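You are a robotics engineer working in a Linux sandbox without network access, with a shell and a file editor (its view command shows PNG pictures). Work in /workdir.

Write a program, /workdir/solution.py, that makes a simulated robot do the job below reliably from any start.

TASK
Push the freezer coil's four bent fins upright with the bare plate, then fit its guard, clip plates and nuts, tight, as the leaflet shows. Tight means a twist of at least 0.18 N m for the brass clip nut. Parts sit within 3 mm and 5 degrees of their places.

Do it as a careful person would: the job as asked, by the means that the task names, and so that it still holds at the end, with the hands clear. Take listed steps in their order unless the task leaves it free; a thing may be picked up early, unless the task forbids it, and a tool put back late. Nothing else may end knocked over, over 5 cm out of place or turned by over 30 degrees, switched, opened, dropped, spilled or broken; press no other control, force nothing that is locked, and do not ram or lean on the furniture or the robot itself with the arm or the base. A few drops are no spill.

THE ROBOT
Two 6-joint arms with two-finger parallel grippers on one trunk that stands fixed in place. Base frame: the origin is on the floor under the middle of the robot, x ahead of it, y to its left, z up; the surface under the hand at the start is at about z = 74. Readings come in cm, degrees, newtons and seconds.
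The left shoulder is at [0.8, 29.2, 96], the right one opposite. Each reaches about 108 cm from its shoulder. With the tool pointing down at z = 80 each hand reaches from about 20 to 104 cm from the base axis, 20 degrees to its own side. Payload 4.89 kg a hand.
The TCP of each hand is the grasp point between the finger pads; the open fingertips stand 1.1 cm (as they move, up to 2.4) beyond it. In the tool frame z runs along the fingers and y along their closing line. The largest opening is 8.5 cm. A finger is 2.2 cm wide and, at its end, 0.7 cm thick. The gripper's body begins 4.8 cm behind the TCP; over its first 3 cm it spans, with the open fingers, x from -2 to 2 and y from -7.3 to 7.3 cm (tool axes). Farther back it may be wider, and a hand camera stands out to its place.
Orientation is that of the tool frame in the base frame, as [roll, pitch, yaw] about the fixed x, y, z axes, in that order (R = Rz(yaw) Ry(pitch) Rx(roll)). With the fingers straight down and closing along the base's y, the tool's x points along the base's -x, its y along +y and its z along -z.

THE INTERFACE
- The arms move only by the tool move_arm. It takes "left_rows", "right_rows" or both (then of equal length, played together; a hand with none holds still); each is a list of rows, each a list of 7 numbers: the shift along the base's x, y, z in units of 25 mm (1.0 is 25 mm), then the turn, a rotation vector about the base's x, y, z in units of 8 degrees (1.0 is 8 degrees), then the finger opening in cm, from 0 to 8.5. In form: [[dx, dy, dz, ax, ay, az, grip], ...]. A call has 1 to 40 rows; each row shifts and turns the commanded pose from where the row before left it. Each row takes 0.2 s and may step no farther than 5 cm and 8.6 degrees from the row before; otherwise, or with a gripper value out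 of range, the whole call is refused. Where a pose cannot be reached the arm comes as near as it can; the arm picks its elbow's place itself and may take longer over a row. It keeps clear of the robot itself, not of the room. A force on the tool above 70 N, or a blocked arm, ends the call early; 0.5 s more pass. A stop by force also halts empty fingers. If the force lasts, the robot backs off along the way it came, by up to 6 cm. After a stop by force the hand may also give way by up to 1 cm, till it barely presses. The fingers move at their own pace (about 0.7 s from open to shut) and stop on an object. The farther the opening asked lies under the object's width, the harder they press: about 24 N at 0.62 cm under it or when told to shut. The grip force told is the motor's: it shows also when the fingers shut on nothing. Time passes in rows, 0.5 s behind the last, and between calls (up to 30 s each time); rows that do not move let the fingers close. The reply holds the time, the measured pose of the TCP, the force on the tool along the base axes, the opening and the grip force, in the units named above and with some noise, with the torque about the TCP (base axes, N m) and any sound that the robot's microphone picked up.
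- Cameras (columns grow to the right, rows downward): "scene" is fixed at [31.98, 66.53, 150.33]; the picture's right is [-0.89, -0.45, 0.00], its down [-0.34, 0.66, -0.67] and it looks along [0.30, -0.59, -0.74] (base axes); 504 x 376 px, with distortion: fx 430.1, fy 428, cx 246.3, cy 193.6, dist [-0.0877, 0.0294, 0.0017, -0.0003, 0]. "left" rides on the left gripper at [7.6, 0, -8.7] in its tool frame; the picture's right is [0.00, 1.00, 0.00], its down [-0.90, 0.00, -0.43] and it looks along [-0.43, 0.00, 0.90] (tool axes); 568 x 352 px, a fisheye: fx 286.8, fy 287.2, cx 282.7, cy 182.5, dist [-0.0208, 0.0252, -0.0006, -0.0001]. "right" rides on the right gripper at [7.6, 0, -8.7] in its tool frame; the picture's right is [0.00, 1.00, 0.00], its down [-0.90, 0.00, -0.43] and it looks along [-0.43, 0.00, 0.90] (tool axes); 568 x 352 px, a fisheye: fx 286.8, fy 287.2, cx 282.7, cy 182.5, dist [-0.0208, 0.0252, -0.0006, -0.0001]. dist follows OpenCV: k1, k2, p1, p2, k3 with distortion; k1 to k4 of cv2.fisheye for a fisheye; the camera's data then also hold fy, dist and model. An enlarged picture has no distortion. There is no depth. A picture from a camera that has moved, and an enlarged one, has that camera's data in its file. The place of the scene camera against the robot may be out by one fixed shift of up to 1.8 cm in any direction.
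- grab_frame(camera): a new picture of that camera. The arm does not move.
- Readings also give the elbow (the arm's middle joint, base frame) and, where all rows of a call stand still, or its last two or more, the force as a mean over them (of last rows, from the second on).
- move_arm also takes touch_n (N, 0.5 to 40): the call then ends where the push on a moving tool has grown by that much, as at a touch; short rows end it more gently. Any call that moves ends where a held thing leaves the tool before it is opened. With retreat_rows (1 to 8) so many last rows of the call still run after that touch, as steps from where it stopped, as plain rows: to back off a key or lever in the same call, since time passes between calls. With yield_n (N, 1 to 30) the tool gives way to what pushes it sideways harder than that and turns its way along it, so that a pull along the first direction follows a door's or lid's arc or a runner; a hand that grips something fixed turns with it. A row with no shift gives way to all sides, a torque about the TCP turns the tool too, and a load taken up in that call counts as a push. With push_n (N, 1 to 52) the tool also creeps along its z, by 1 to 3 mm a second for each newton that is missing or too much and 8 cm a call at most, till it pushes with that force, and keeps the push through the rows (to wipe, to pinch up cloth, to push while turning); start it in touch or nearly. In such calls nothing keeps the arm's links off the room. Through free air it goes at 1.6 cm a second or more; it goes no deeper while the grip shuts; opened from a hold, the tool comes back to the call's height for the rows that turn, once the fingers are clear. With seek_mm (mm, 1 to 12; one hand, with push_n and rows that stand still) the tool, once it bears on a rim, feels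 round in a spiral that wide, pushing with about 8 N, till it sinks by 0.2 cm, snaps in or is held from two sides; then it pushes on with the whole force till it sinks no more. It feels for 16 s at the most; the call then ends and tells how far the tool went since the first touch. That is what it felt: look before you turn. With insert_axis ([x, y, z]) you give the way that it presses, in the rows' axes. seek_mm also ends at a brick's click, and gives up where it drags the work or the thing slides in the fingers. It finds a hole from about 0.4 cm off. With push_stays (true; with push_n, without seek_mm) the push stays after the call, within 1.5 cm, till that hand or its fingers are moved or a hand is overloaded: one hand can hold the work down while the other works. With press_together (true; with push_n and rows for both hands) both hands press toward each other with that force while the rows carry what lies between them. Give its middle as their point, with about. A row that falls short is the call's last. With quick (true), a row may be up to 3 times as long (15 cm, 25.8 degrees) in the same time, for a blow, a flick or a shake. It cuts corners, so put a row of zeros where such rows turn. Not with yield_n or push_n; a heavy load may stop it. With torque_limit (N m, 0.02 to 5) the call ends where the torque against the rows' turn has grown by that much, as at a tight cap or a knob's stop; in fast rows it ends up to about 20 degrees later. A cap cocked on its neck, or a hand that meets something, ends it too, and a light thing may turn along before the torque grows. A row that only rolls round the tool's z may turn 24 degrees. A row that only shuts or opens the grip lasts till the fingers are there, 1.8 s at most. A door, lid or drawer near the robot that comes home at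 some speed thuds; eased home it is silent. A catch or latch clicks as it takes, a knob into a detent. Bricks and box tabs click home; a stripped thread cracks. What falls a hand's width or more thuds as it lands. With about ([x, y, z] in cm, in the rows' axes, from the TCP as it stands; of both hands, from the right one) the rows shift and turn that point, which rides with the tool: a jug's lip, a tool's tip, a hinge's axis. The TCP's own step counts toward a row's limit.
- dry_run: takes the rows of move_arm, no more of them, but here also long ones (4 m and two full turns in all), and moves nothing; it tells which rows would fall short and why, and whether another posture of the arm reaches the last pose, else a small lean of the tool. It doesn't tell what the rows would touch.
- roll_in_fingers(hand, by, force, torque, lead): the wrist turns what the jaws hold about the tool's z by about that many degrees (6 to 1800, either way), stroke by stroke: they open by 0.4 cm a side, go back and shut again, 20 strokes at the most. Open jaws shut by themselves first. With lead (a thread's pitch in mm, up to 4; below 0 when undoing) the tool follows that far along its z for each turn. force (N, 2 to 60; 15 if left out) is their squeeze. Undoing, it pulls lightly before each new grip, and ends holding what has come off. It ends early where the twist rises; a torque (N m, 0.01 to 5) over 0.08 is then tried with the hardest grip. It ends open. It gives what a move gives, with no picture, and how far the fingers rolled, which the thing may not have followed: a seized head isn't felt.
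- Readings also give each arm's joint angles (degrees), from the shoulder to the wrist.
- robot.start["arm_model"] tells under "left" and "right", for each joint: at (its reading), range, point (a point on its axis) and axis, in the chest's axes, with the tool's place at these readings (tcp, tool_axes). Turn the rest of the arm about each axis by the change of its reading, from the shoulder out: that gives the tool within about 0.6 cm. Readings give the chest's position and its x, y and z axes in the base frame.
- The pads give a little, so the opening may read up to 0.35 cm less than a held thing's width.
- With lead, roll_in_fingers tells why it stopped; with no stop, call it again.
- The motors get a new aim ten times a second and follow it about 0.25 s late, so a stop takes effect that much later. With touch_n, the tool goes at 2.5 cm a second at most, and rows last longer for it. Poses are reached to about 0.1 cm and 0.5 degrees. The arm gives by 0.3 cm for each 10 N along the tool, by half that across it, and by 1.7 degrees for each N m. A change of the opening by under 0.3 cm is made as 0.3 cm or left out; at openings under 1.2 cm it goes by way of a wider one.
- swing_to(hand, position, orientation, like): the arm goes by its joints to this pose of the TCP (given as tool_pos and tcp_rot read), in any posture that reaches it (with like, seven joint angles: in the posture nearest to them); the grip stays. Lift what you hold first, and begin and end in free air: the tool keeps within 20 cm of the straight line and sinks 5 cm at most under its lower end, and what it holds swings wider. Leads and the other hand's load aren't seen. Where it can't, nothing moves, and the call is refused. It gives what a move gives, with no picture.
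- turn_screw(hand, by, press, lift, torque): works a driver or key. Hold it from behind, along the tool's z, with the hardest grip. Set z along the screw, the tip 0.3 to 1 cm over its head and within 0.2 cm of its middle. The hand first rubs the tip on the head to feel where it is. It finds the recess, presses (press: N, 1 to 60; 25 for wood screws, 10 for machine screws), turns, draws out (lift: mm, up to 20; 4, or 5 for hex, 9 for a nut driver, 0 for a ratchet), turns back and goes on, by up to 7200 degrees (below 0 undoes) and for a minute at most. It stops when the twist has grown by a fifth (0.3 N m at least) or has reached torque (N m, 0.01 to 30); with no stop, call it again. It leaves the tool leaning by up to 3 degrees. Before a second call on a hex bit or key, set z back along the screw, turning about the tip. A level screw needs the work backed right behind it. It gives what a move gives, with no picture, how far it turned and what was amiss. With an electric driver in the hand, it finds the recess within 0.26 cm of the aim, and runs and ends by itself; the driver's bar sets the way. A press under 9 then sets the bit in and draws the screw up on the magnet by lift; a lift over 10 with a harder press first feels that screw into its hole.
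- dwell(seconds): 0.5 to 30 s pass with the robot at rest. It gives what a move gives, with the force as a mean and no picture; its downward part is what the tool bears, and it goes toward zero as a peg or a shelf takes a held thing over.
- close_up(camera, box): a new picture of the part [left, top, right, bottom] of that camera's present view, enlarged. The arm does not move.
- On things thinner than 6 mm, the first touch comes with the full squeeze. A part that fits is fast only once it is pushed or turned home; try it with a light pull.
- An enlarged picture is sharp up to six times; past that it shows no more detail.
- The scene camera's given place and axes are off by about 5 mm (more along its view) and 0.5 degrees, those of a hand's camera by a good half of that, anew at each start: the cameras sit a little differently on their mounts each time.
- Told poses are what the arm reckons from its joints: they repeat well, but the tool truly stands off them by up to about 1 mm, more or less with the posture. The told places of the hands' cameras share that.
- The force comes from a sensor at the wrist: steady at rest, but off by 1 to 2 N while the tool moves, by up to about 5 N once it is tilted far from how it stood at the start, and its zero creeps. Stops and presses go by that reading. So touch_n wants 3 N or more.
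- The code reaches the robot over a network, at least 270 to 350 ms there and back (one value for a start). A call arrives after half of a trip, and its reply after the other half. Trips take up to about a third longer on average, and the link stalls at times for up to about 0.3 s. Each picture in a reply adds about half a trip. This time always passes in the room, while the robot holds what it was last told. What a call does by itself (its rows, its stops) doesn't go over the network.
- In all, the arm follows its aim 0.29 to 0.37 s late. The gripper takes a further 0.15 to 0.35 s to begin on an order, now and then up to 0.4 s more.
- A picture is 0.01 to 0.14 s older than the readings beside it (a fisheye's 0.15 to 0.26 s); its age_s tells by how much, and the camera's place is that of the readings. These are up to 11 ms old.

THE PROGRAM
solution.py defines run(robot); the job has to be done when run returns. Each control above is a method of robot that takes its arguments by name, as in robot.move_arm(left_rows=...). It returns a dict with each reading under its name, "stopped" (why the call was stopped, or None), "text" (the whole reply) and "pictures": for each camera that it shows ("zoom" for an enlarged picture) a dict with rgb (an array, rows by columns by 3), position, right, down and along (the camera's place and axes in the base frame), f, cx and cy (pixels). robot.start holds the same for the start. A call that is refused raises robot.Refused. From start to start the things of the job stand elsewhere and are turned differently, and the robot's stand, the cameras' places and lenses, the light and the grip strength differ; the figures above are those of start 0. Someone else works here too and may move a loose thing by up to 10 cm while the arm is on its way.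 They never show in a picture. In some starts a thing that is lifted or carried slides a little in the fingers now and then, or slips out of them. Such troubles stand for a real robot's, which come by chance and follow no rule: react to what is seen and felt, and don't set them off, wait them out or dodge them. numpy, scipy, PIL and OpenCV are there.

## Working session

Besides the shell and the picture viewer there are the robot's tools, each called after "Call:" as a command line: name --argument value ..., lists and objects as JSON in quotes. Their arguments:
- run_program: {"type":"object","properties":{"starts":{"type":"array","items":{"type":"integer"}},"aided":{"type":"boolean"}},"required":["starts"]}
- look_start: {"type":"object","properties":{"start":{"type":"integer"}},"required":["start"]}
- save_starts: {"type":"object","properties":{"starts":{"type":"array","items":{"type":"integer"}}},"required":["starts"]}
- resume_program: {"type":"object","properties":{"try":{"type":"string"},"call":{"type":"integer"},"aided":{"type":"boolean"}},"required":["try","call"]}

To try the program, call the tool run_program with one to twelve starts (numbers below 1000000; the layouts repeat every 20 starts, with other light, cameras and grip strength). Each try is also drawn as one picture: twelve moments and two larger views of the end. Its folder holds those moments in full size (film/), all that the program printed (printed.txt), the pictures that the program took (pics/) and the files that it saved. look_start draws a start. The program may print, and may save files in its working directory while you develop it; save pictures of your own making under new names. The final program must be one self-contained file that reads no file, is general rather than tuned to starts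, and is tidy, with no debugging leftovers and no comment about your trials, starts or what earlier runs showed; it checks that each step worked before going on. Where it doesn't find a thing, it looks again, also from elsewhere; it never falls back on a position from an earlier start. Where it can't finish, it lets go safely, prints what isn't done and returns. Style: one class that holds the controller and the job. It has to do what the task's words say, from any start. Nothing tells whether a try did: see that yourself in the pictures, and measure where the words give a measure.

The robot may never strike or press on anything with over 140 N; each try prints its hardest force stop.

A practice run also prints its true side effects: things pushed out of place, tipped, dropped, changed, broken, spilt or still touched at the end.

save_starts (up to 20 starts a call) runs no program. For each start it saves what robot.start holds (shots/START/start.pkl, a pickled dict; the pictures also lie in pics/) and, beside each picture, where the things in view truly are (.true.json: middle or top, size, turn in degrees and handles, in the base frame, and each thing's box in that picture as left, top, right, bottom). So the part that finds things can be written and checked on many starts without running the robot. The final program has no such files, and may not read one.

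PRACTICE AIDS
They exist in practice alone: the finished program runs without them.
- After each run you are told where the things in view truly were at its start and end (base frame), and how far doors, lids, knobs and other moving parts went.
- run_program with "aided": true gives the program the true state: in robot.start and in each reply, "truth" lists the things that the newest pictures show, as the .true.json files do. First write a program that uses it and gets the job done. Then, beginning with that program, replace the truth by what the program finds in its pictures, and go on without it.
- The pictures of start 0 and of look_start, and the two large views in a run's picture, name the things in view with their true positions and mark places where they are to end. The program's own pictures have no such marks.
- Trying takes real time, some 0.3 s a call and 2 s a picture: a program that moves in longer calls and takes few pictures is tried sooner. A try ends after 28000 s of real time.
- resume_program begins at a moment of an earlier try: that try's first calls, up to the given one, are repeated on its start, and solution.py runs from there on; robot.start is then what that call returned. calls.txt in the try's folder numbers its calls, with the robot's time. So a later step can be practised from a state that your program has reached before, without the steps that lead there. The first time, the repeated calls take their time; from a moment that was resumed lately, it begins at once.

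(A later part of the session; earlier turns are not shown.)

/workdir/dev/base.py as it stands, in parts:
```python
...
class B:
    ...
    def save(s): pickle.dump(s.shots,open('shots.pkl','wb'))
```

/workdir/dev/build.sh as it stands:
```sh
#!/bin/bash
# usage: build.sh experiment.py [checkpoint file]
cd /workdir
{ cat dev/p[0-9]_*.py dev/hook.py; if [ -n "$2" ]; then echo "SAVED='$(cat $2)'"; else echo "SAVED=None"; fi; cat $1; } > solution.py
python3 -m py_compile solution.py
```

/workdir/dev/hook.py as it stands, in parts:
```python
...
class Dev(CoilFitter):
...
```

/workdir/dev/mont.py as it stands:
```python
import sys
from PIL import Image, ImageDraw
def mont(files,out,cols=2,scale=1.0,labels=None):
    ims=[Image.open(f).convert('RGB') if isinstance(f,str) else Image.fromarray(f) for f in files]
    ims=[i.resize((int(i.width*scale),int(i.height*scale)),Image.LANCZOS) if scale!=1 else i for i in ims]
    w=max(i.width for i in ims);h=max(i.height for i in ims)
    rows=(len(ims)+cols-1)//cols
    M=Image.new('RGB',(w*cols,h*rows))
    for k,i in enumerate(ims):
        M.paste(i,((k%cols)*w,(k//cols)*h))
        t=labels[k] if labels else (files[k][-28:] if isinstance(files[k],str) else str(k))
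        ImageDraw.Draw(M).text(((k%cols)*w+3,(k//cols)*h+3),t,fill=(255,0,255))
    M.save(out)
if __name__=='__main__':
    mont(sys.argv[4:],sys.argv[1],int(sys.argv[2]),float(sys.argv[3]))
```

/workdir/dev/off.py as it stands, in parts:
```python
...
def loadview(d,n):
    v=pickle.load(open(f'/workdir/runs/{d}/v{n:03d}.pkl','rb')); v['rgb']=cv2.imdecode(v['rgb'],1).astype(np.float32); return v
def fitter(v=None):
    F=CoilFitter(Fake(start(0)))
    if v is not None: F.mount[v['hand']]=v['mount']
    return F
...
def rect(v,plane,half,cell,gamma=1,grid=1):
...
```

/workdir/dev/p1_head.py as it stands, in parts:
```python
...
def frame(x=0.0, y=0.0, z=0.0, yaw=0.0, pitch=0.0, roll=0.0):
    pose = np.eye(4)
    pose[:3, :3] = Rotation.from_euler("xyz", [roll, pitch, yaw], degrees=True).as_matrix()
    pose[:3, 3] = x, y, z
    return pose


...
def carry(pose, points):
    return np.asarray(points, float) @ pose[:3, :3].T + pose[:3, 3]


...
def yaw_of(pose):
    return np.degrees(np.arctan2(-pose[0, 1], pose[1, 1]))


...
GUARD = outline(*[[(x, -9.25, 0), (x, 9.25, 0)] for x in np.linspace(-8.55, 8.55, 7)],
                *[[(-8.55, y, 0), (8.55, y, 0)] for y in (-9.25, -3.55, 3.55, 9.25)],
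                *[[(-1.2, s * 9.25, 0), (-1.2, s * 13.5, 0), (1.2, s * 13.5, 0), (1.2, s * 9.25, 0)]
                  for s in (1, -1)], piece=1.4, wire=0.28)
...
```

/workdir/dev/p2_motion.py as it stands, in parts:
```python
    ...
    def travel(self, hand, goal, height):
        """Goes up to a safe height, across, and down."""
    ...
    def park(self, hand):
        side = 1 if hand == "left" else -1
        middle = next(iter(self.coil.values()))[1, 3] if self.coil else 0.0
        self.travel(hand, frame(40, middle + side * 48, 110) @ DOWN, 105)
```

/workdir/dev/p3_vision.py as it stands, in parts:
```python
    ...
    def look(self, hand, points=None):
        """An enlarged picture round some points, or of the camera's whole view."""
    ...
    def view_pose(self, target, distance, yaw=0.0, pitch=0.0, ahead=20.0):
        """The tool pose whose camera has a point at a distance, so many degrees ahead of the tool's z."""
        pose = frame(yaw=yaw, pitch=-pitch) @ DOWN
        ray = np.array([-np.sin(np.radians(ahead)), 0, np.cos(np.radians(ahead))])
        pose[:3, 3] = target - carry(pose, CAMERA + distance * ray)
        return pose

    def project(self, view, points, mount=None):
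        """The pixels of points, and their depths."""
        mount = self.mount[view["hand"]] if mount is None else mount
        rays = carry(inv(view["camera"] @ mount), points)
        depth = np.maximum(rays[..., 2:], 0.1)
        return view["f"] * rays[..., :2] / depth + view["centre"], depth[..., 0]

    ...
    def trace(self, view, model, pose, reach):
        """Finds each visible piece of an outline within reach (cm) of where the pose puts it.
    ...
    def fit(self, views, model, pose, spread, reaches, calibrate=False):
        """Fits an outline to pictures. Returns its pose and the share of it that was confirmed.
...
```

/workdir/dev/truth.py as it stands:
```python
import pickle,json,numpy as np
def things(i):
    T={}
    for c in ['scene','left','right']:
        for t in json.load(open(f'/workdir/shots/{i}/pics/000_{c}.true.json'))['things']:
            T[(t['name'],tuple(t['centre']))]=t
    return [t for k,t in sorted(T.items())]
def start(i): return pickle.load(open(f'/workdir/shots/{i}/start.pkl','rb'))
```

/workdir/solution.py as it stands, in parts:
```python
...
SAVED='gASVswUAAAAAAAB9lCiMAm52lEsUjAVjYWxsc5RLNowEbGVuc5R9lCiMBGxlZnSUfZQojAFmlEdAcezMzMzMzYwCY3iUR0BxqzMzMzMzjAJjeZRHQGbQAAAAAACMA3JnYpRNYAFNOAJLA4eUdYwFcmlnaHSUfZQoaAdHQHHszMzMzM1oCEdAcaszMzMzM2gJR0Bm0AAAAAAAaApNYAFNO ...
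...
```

View /tmp/a.png

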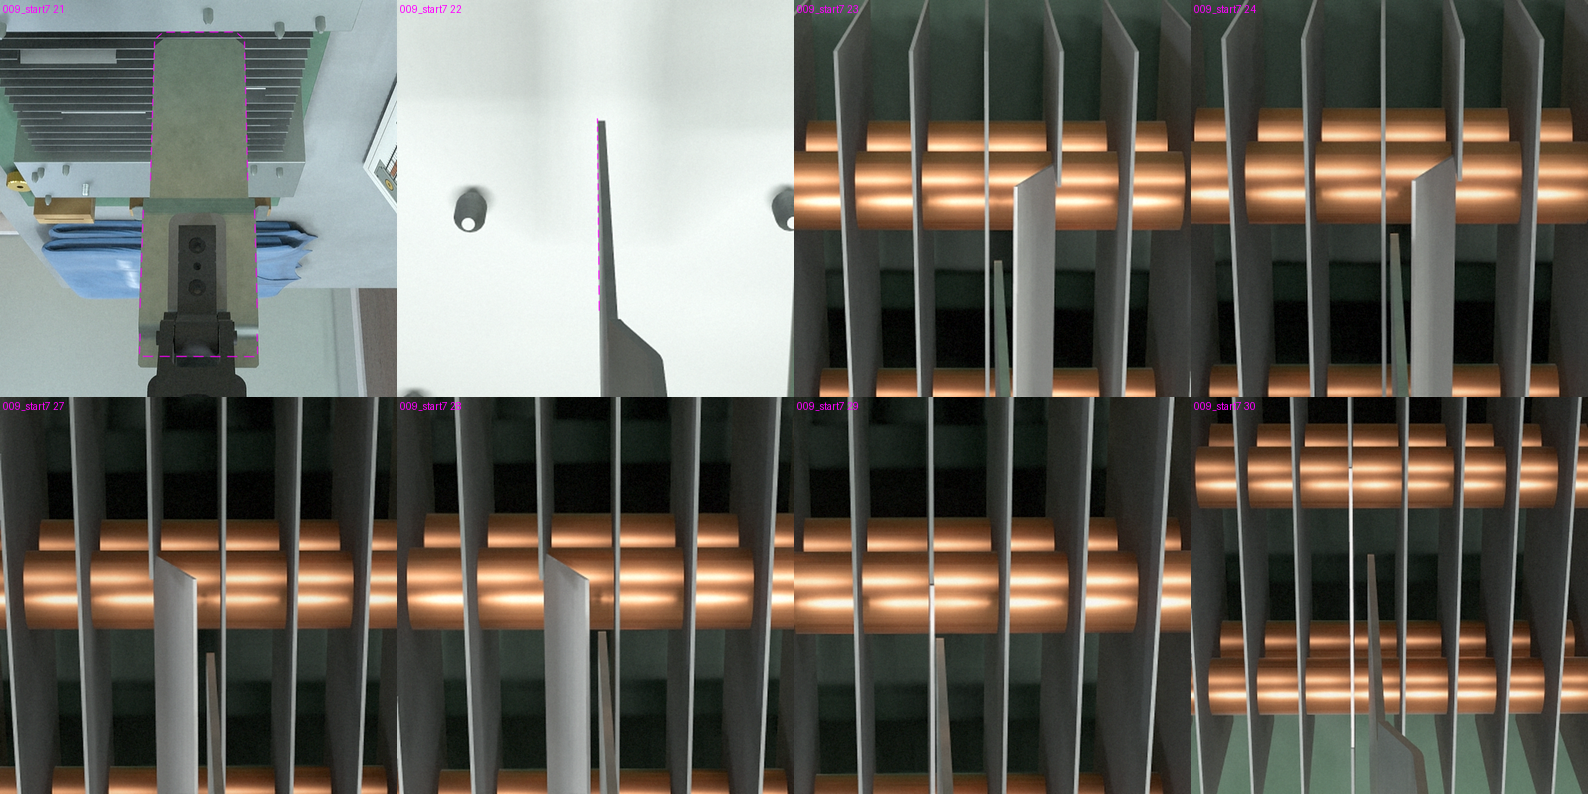

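```bash
cd /workdir; cat > /tmp/e.py <<'E'
def run(robot):
    s=Dev(robot,SAVED); h='right'; C=s.coil[h]; Y=yaw_of(C)
    def v(h,p,d,yaw,pitch,r,ahead=15,height=108):
        s.travel(h,s.view_pose(carry(s.coil[h],p),d,Y+yaw,pitch,ahead),height); s.look(h,carry(s.coil[h],np.array(p)+[(a,b,0) for a in(-r,r) for b in(-r,r)]))
    v(h,(-11.5,-30.5,-3.7),30,0,0,4,5); v(h,(-11.5,-30.5,-3.7),32,-60,25,4,10)
    v(h,(3,-21.5,-4),30,0,-10,8,8);v(h,(3,-30.5,-4),34,90,50,8,8)
    s.park(h); h='left'
    v(h,(0,12,0),24,0,-18,11,18,100); v(h,(-6,12,0),24,-90,50,5,10,100); v(h,(3.6,33.6,-6.8),26,0,-18,14,18,100); v(h,(3.6,33.6,-6.8),22,0,45,5,15,100)
E
dev/build.sh /tmp/e.py runs/008_start7/ck_held.txt
```

```text
(no output)
```

Call:
resume_program --try "008_start7" --call 54

```text
start 7: the program crashed; ended at 189 s after 32 calls; force stops 0; side effects: fin tool is still touched; picture: runs/010_start7/film.png
truly, at the start (base frame, cm): wire guard middle [43.3, 54.4, 76.2], turned 7.0 degrees; padded clip plate middle [51.3, -0.1, 78.0], turned 9.0 degrees; padded clip plate middle [52.6, -9.0, 78.0], turned 9.0 degrees; brass clip nut middle [33.9, -7.1, 75.7], turned 84.0 degrees; brass clip nut middle [28.0, 4.3, 75.3], turned 102.0 degrees; standing bare plate middle [38.3, -10.9, 82.1], turned 99.0 degrees; second bent freezer fin middle [49.0, 22.6, 80.7], turned to 22.0 degrees (shut 0.0, open 33.0); fourth bent freezer fin middle [49.4, 16.0, 80.7], turned to 22.0 degrees (shut 0.0, open 33.0); freezer coil leaflet middle [73.2, 20.9, 87.3], turned -78.0 degrees; first bent freezer fin middle [39.9, 24.6, 80.7], turned to 22.0 degrees (shut 0.0, open 33.0); folded work shirt middle [54.1, -36.0, 76.9], turned -80.0 degrees; folded work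 shirt middle [55.7, -35.3, 74.9], turned -83.0 degrees; freezer coil middle [45.0, 20.7, 78.9], turned -81.0 degrees; third bent freezer fin middle [42.1, 18.5, 80.7], turned to 22.0 degrees (shut 0.0, open 33.0); green kit board middle [42.6, 20.3, 76.2], turned -81.0 degrees; short return bend middle [55.2, 76.5, 76.7], turned -81.0 degrees
truly, at the end (base frame, cm): wire guard middle [43.3, 54.4, 76.2], turned 7.0 degrees; padded clip plate middle [51.3, -0.1, 78.0], turned 9.0 degrees; padded clip plate middle [52.6, -9.0, 78.0], turned 9.0 degrees; brass clip nut middle [33.9, -7.1, 75.7], turned 84.0 degrees; brass clip nut middle [28.0, 4.3, 75.3], turned 102.0 degrees; standing bare plate middle [40.0, -27.6, 106.2], turned 96.0 degrees; short return bend middle [49.7, 75.7, 76.7], turned -81.0 degrees; first bent freezer fin middle [39.9, 24.6, 80.7], turned to 22.0 degrees (shut 0.0, open 33.0); folded work shirt middle [54.1, -36.0, 76.9], turned -80.0 degrees; short return bend middle [55.2, 76.5, 76.7], turned -81.0 degrees; second bent freezer fin middle [49.0, 22.6, 80.7], turned to 22.0 degrees (shut 0.0, open 33.0); folded work shirt middle [55.7, -35.3, 74.9], turned -83.0 degrees; short return bend middle [48.6, 83.2, 76.7], turned -81.0 degrees; third bent freezer fin middle [42.1, 18.5, 80.7], turned to 22.0 degrees (shut 0.0, open 33.0); freezer coil middle [45.0, 20.7, 78.9], turned -81.0 degrees; short return bend middle [54.0, 84.1, 76.7], turned -81.0 degrees
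truly, parts that move: second bent freezer fin turns from 0 (shut) to 33 (open) degrees: 22 at the start, 22 to 22 on the way, 22 at the end; fourth bent freezer fin turns from 0 (shut) to 33 (open) degrees: 22 at the start, 22 to 22 on the way, 22 at the end; first bent freezer fin turns from 0 (shut) to 33 (open) degrees: 22 at the start, 22 to 22 on the way, 22 at the end; third bent freezer fin turns from 0 (shut) to 33 (open) degrees: 22 at the start, 22 to 22 on the way, 22 at the end
Traceback (most recent call last):
  File "solution.py", line 439, in run
    v(h,(0,12,0),24,0,-18,11,18,100); v(h,(-6,12,0),24,-90,50,5,10,100); v(h,(3.6,33.6,-6.8),26,0,-18,14,18,100); v(h,(3.6,33.6,-6.8),22,0,45,5,15,100)
                                                                                                                  ~^^^^^^^^^^^^^^^^^^^^^^^^^^^^^^^^^^^^
  File "solution.py", line 435, in v
    s.travel(h,s.view_pose(carry(s.coil[h],p),d,Y+yaw,pitch,ahead),height); s.look(h,carry(s.coil[h],np.array(p)+[(a,b,0) for a in(-r,r) for b in(-r,r)]))
    ~~~~~~~~^^^^^^^^^^^^^^^^^^^^^^^^^^^^^^^^^^^^^^^^^^^^^^^^^^^^^^^^^^^^^^
  File "solution.py", line 167, in travel
    self.go(hand, goal)
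    ~~~~~~~^^^^^^^^^^^^
  File "solution.py", line 157, in go
    raise Unfinished(f"the {hand} hand did not arrive ({stopped})")
<run_path>.Unfinished: the left hand did not arrive (None)
```

```bash
cd /workdir; python3 - <<'E'
exec(open('/workdir/dev/off.py').read())
d='010_start7';V=lambda n:loadview(d,n);C=V(21)['coil'];L=V(25)['coil']
from PIL import Image
a=rect(V(21),C@frame(-11.5,-30.5,-3.7),(4,2),.0125);b=rect(V(22),C@frame(-11.5,-30.5,-3.7),(4,2),.0125)
c=rect(V(23),C@frame(3,-21.5,-4.0),(8,3),.0125);e=rect(V(24),C@frame(3,-32.7,-4,roll=90),(8,1.5),.0125,.7)
f=rect(V(25),L@frame(0,12,.0),(11,4),.0172);g=rect(V(26),L@frame(-6,12.41,0,roll=90),(3,1.6),.0094,1,.5)
F=fitter(V(27));G,sh=F.fit([V(27),V(28)],GUARD,L@frame(3.6,33.6,-6.85,-2),(.5,.5,.2,2,2,2),(.8,.4,.2,.1));print(inv(L)@G,sh)
k=rect(V(28),G@frame(-.2,0,1,yaw=90,roll=90),(4.5,2.4),.0141,1,.5)
W=1280;rows=[np.hstack([a[:,:640],b[:,:640]]),c[:,:W],e[:,:W],f[:,:W],np.hstack([g[:340,:639],k[:340,:639]])]
Image.fromarray(np.vstack([np.pad(r,((0,0),(0,W-r.shape[1]),(0,0))) for r in rows])).save('/tmp/a.png')
# wire offsets
pts,px,nr,c=F.trace(V(27),GUARD,G,.15);pr,dep=F.project(V(27),carry(G,pts));off=(px-pr)*dep[:,None]/V(27)['f']
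for ax,k in((0,1),(1,0)):
    o=np.abs(nr[:,k])>.8
    for val in np.unique(np.round(pts[o,ax],2)): m=o&(np.round(pts[:,ax],2)==val)&(c>8); print('xy'[ax],val,np.round(np.median(off[m,k]),3) if m.any() else '-',end='; ')
E
```

```text
Traceback (most recent call last):
  File "<stdin>", line 7, in <module>
  File "<stdin>", line 2, in <lambda>
  File "<string>", line 24, in loadview
FileNotFoundError: [Errno 2] No such file or directory: '/workdir/runs/010_start7/v028.pkl'
```

View /tmp/a.png

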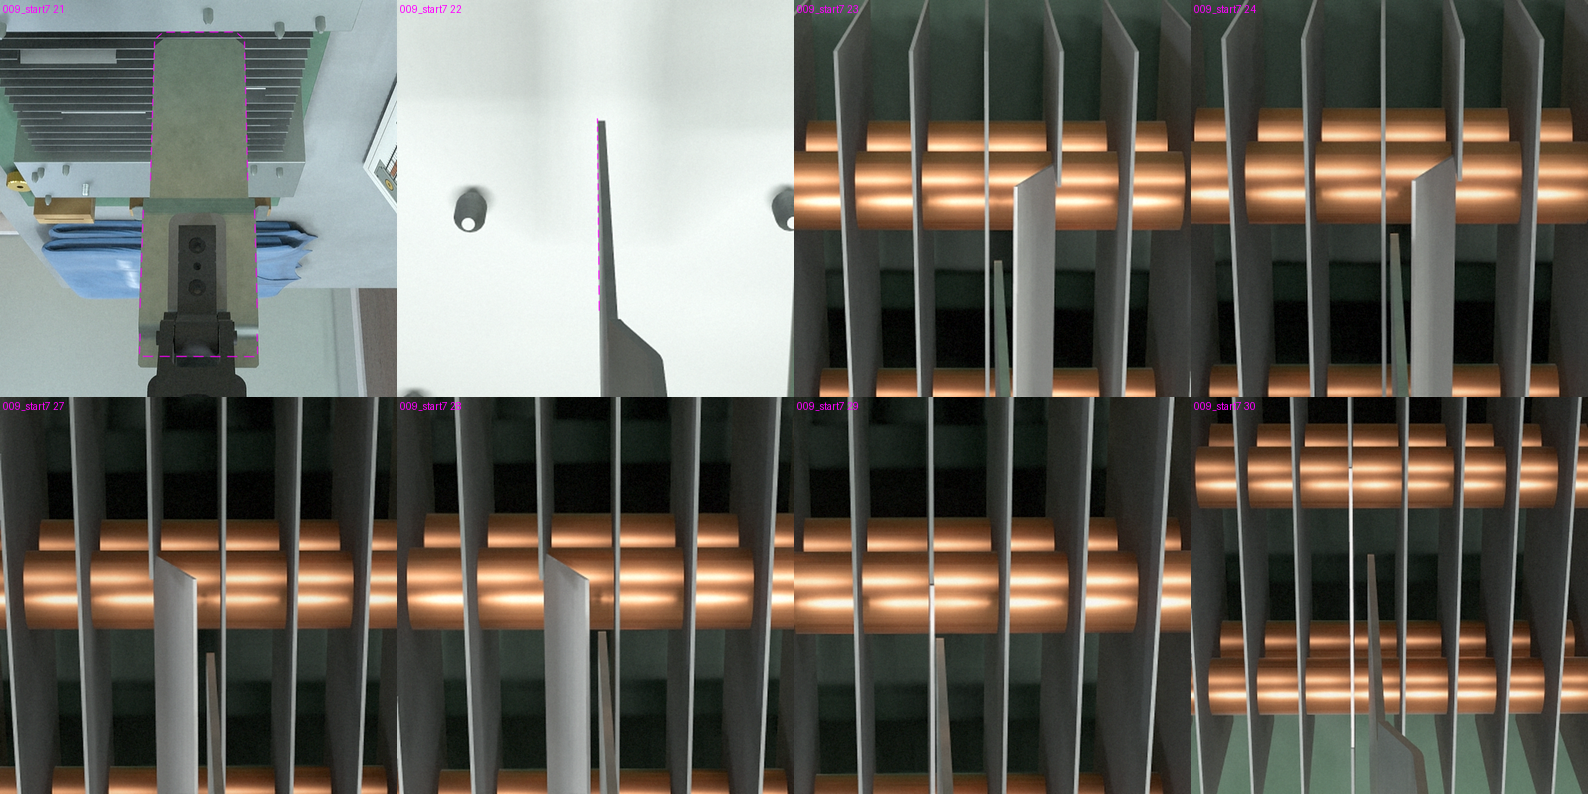

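```bash
cd /workdir/dev; ls -la; cat p1_head.py p2_motion.py
```

```text
total 64
drwxr-xr-x 2 agent agent  4096 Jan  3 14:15 .
drwxr-xr-x 8 agent agent  4096 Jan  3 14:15 ..
-rw-r--r-- 1 agent agent  2978 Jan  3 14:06 ba.py
-rw-r--r-- 1 agent agent  2400 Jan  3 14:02 base.py
-rwxr-xr-x 1 agent agent   242 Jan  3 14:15 build.sh
-rw-r--r-- 1 agent agent  2943 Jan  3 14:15 hook.py
-rw-r--r-- 1 agent agent   792 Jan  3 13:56 mont.py
-rw-r--r-- 1 agent agent  2995 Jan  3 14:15 off.py
-rw-r--r-- 1 agent agent  3900 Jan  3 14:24 p1_head.py
-rw-r--r-- 1 agent agent  3252 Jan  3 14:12 p2_motion.py
-rw-r--r-- 1 agent agent 10572 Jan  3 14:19 p3_vision.py
-rw-r--r-- 1 agent agent  1963 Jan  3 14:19 p4_coil.py
-rw-r--r-- 1 agent agent   353 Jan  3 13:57 truth.py
-rw-r--r-- 1 agent agent  3831 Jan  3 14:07 vis.py
"""Straightens a freezer coil's fins, then fits its guard, clip plates and nuts.

Lengths are in cm and angles in degrees. Poses are 4 x 4 matrices. Things are found by
matching their outlines in the pictures of the hand cameras.
"""
import cv2
import numpy as np
from numpy.linalg import inv, norm
from scipy.ndimage import gaussian_filter1d
from scipy.optimize import least_squares
from scipy.spatial.transform import Rotation


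def frame(x=0.0, y=0.0, z=0.0, yaw=0.0, pitch=0.0, roll=0.0):
    pose = np.eye(4)
    pose[:3, :3] = Rotation.from_euler("xyz", [roll, pitch, yaw], degrees=True).as_matrix()
    pose[:3, 3] = x, y, z
    return pose


def nudge(step):
    """The pose made of a shift and a rotation vector."""
    pose = np.eye(4)
    pose[:3, :3] = cv2.Rodrigues(np.radians(step[3:6]))[0]
    pose[:3, 3] = step[:3]
    return pose


def carry(pose, points):
    return np.asarray(points, float) @ pose[:3, :3].T + pose[:3, 3]


def turn_of(pose):
    return Rotation.from_matrix(pose[:3, :3]).as_rotvec(degrees=True)


def yaw_of(pose):
    return np.degrees(np.arctan2(-pose[0, 1], pose[1, 1]))


def outline(*paths, piece=1.0, wire=0.0):
    """Short pieces along paths, a row each: start, end, and the wire's width (0 for an edge)."""
    rows = []
    for path in paths:
        for start, end in zip(path, path[1:]):
            count = max(1, round(norm(np.subtract(end, start)) / piece))
            stops = np.linspace(start, end, count + 1)
            rows += [[*a, *b, wire] for a, b in zip(stops, stops[1:])]
    return np.array(rows)


def ring(radius, z, sides=24):
    angles = np.linspace(0, 2 * np.pi, sides + 1)
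    return [(radius * np.cos(a), radius * np.sin(a), z) for a in angles]


DOWN = np.diag([-1.0, 1.0, -1.0, 1.0])
CAMERA = np.array([7.6, 0.0, -8.7])

# The coil's frame lies in the top of its flanges, x along the fins and away from the robot.
FLANGE_HEIGHT = 81.9
FIN_TOP = -0.35
FLANGES = outline(*[[(-10.75, s * 8.13, 0), (10.75, s * 8.13, 0), (10.75, s * 15.15, 0),
                     (-10.75, s * 15.15, 0), (-10.75, s * 8.13, 0)] for s in (1, -1)], piece=1.2)
FINS = outline(*[[(-8, y, FIN_TOP), (8, y, FIN_TOP)] for y in (-7, -6, -4, -3, -1, 0, 2, 3, 4, 6, 7)],
               piece=2.7, wire=0.07)
COIL = np.vstack([FLANGES, FINS])

GUARD = outline(*[[(x, -9.25, 0), (x, 9.25, 0)] for x in np.linspace(-8.55, 8.55, 7)],
                *[[(-8.55, y, 0), (8.55, y, 0)] for y in (-9.25, -3.55, 3.55, 9.25)],
                *[[(-1.2, s * 9.25, 0), (-1.2, s * 13.5, 0), (1.2, s * 13.5, 0), (1.2, s * 9.25, 0)]
                  for s in (1, -1)], piece=1.4, wire=0.28)

# The bare plate's frame lies in its tip, z along it; its bridge stands out towards y.
BRIDGE_RISE = 0.38
BARE_PLATE = outline([(-2.0, 0, 7.3), (-2.0, 0, 0.38), (-1.62, 0, 0), (1.62, 0, 0), (2.0, 0, 0.38), (2.0, 0, 7.3)],
                     *[[(s * 2.22, BRIDGE_RISE, 8.5), (s * 2.22, BRIDGE_RISE, 12.7)] for s in (1, -1)],
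                     [(-2.22, 0, 13.4), (-2.22, 0, 14.35), (2.22, 0, 14.35), (2.22, 0, 13.4)], piece=0.6)
STANDING_PLATE = BARE_PLATE[np.minimum(BARE_PLATE[:, 2], BARE_PLATE[:, 5]) > 3.4]
BLADE_EDGE = outline([(-2.0, -0.05, 0.5), (-2.0, -0.05, 7.2)], piece=0.4)
SLOT = frame(-11.52, -30.5, -7.0)
# Each bent flap: its middle along the fin, the fin's place, and the side that it leans to.
FLAPS = ((-4.45, 5, -1), (4.25, 1, 1), (-3.25, -2, 1), (3.55, -5, -1))


class Unfinished(Exception):
    """A step that could not be done."""


class CoilFitter:
    def __init__(self, robot):
        self.robot = robot
        self.state = dict(robot.start)
        hands = ("left", "right")
        self.lens = {hand: robot.start["pictures"][hand] for hand in hands}
        self.aim = {hand: self.tool(hand) for hand in hands}
        self.grip = {hand: 8.5 for hand in hands}
        self.mount = {hand: np.eye(4) for hand in hands}
        self.coil = {}

    # ---- Moving

    def tool(self, hand):
        roll, pitch, yaw = self.state[hand + "_tcp_rot"]
        return frame(*self.state[hand + "_tool_pos"], yaw, pitch, roll)

    def force(self, hand):
        return np.array(self.state[hand + "_contact_force"])

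    def opening(self, hand):
        return self.state[hand + "_opening"]

    def play(self, hand, rows, **options):
        """Plays rows and keeps track of the commanded pose. Returns why they stopped, if they did."""
        aim = self.aim[hand]
        for first in range(0, len(rows), 40):
            batch = [[float(value) for value in row] for row in rows[first:first + 40]]
            self.state = self.robot.move_arm(**{hand + "_rows": batch}, **options)
            for row in np.array(batch):
                aim[:3, 3] += 2.5 * row[:3]
                aim[:3, :3] = nudge(8 * row)[:3, :3] @ aim[:3, :3]
            if self.state["stopped"]:
                break
        tool = self.tool(hand)
        if self.state["stopped"] or norm(tool[:3, 3] - aim[:3, 3]) > 0.12:
            aim[:3, 3] = tool[:3, 3]
        else:
            aim[:3, 3] += 0.2 * (tool[:3, 3] - aim[:3, 3])
        if norm(turn_of(inv(aim) @ tool)) > 0.7:
            aim[:3, :3] = tool[:3, :3]
        return self.state["stopped"]

    def rows_to(self, hand, goal, speed):
        """Rows along the straight way to a pose; it turns by the side that unwinds the wrist."""
        start = self.aim[hand]
        shift = goal[:3, 3] - start[:3, 3]
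        turn = turn_of(goal @ inv(start))
        swing = yaw_of(goal) - yaw_of(start)
        if abs(swing) > 170:
            turn *= swing / turn[2]
        count = int(np.ceil(max(norm(shift) / (0.2 * speed), norm(turn) / 7, 1e-3)))
        return [[*shift / count / 2.5, *turn / count / 8, self.grip[hand]]] * count

    def rest(self, hand, count=2):
        return [[0, 0, 0, 0, 0, 0, self.grip[hand]]] * count

    def move(self, hand, goal, speed=15.0, **options):
        return self.play(hand, self.rows_to(hand, goal, speed) + self.rest(hand), **options)

    def shift(self, hand, step, speed=8.0, **options):
        return self.move(hand, frame(*step) @ self.aim[hand], speed, **options)

    def go(self, hand, goal, speed=15.0):
        """A move through free air that has to arrive."""
        stopped = self.move(hand, goal, speed)
        if norm(self.tool(hand)[:3, 3] - goal[:3, 3]) > 1.0:
            raise Unfinished(f"the {hand} hand did not arrive ({stopped})")

    def travel(self, hand, goal, height):
        """Goes up to a safe height, across, and down."""
        height = max(height, min(goal[2, 3], self.aim[hand][2, 3]))
        for pose in (self.aim[hand].copy(), goal.copy()):
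            pose[2, 3] = max(pose[2, 3], height)
            if norm(pose - self.aim[hand]) > 0.01:
                self.go(hand, pose)
        if goal[2, 3] < height:
            self.go(hand, goal)

    def set_grip(self, hand, opening):
        self.grip[hand] = opening
        self.play(hand, self.rest(hand, 5))

    def park(self, hand):
        side = 1 if hand == "left" else -1
        middle = next(iter(self.coil.values()))[1, 3] if self.coil else 0.0
        self.travel(hand, frame(40, middle + side * 48, 110) @ DOWN, 105)
```

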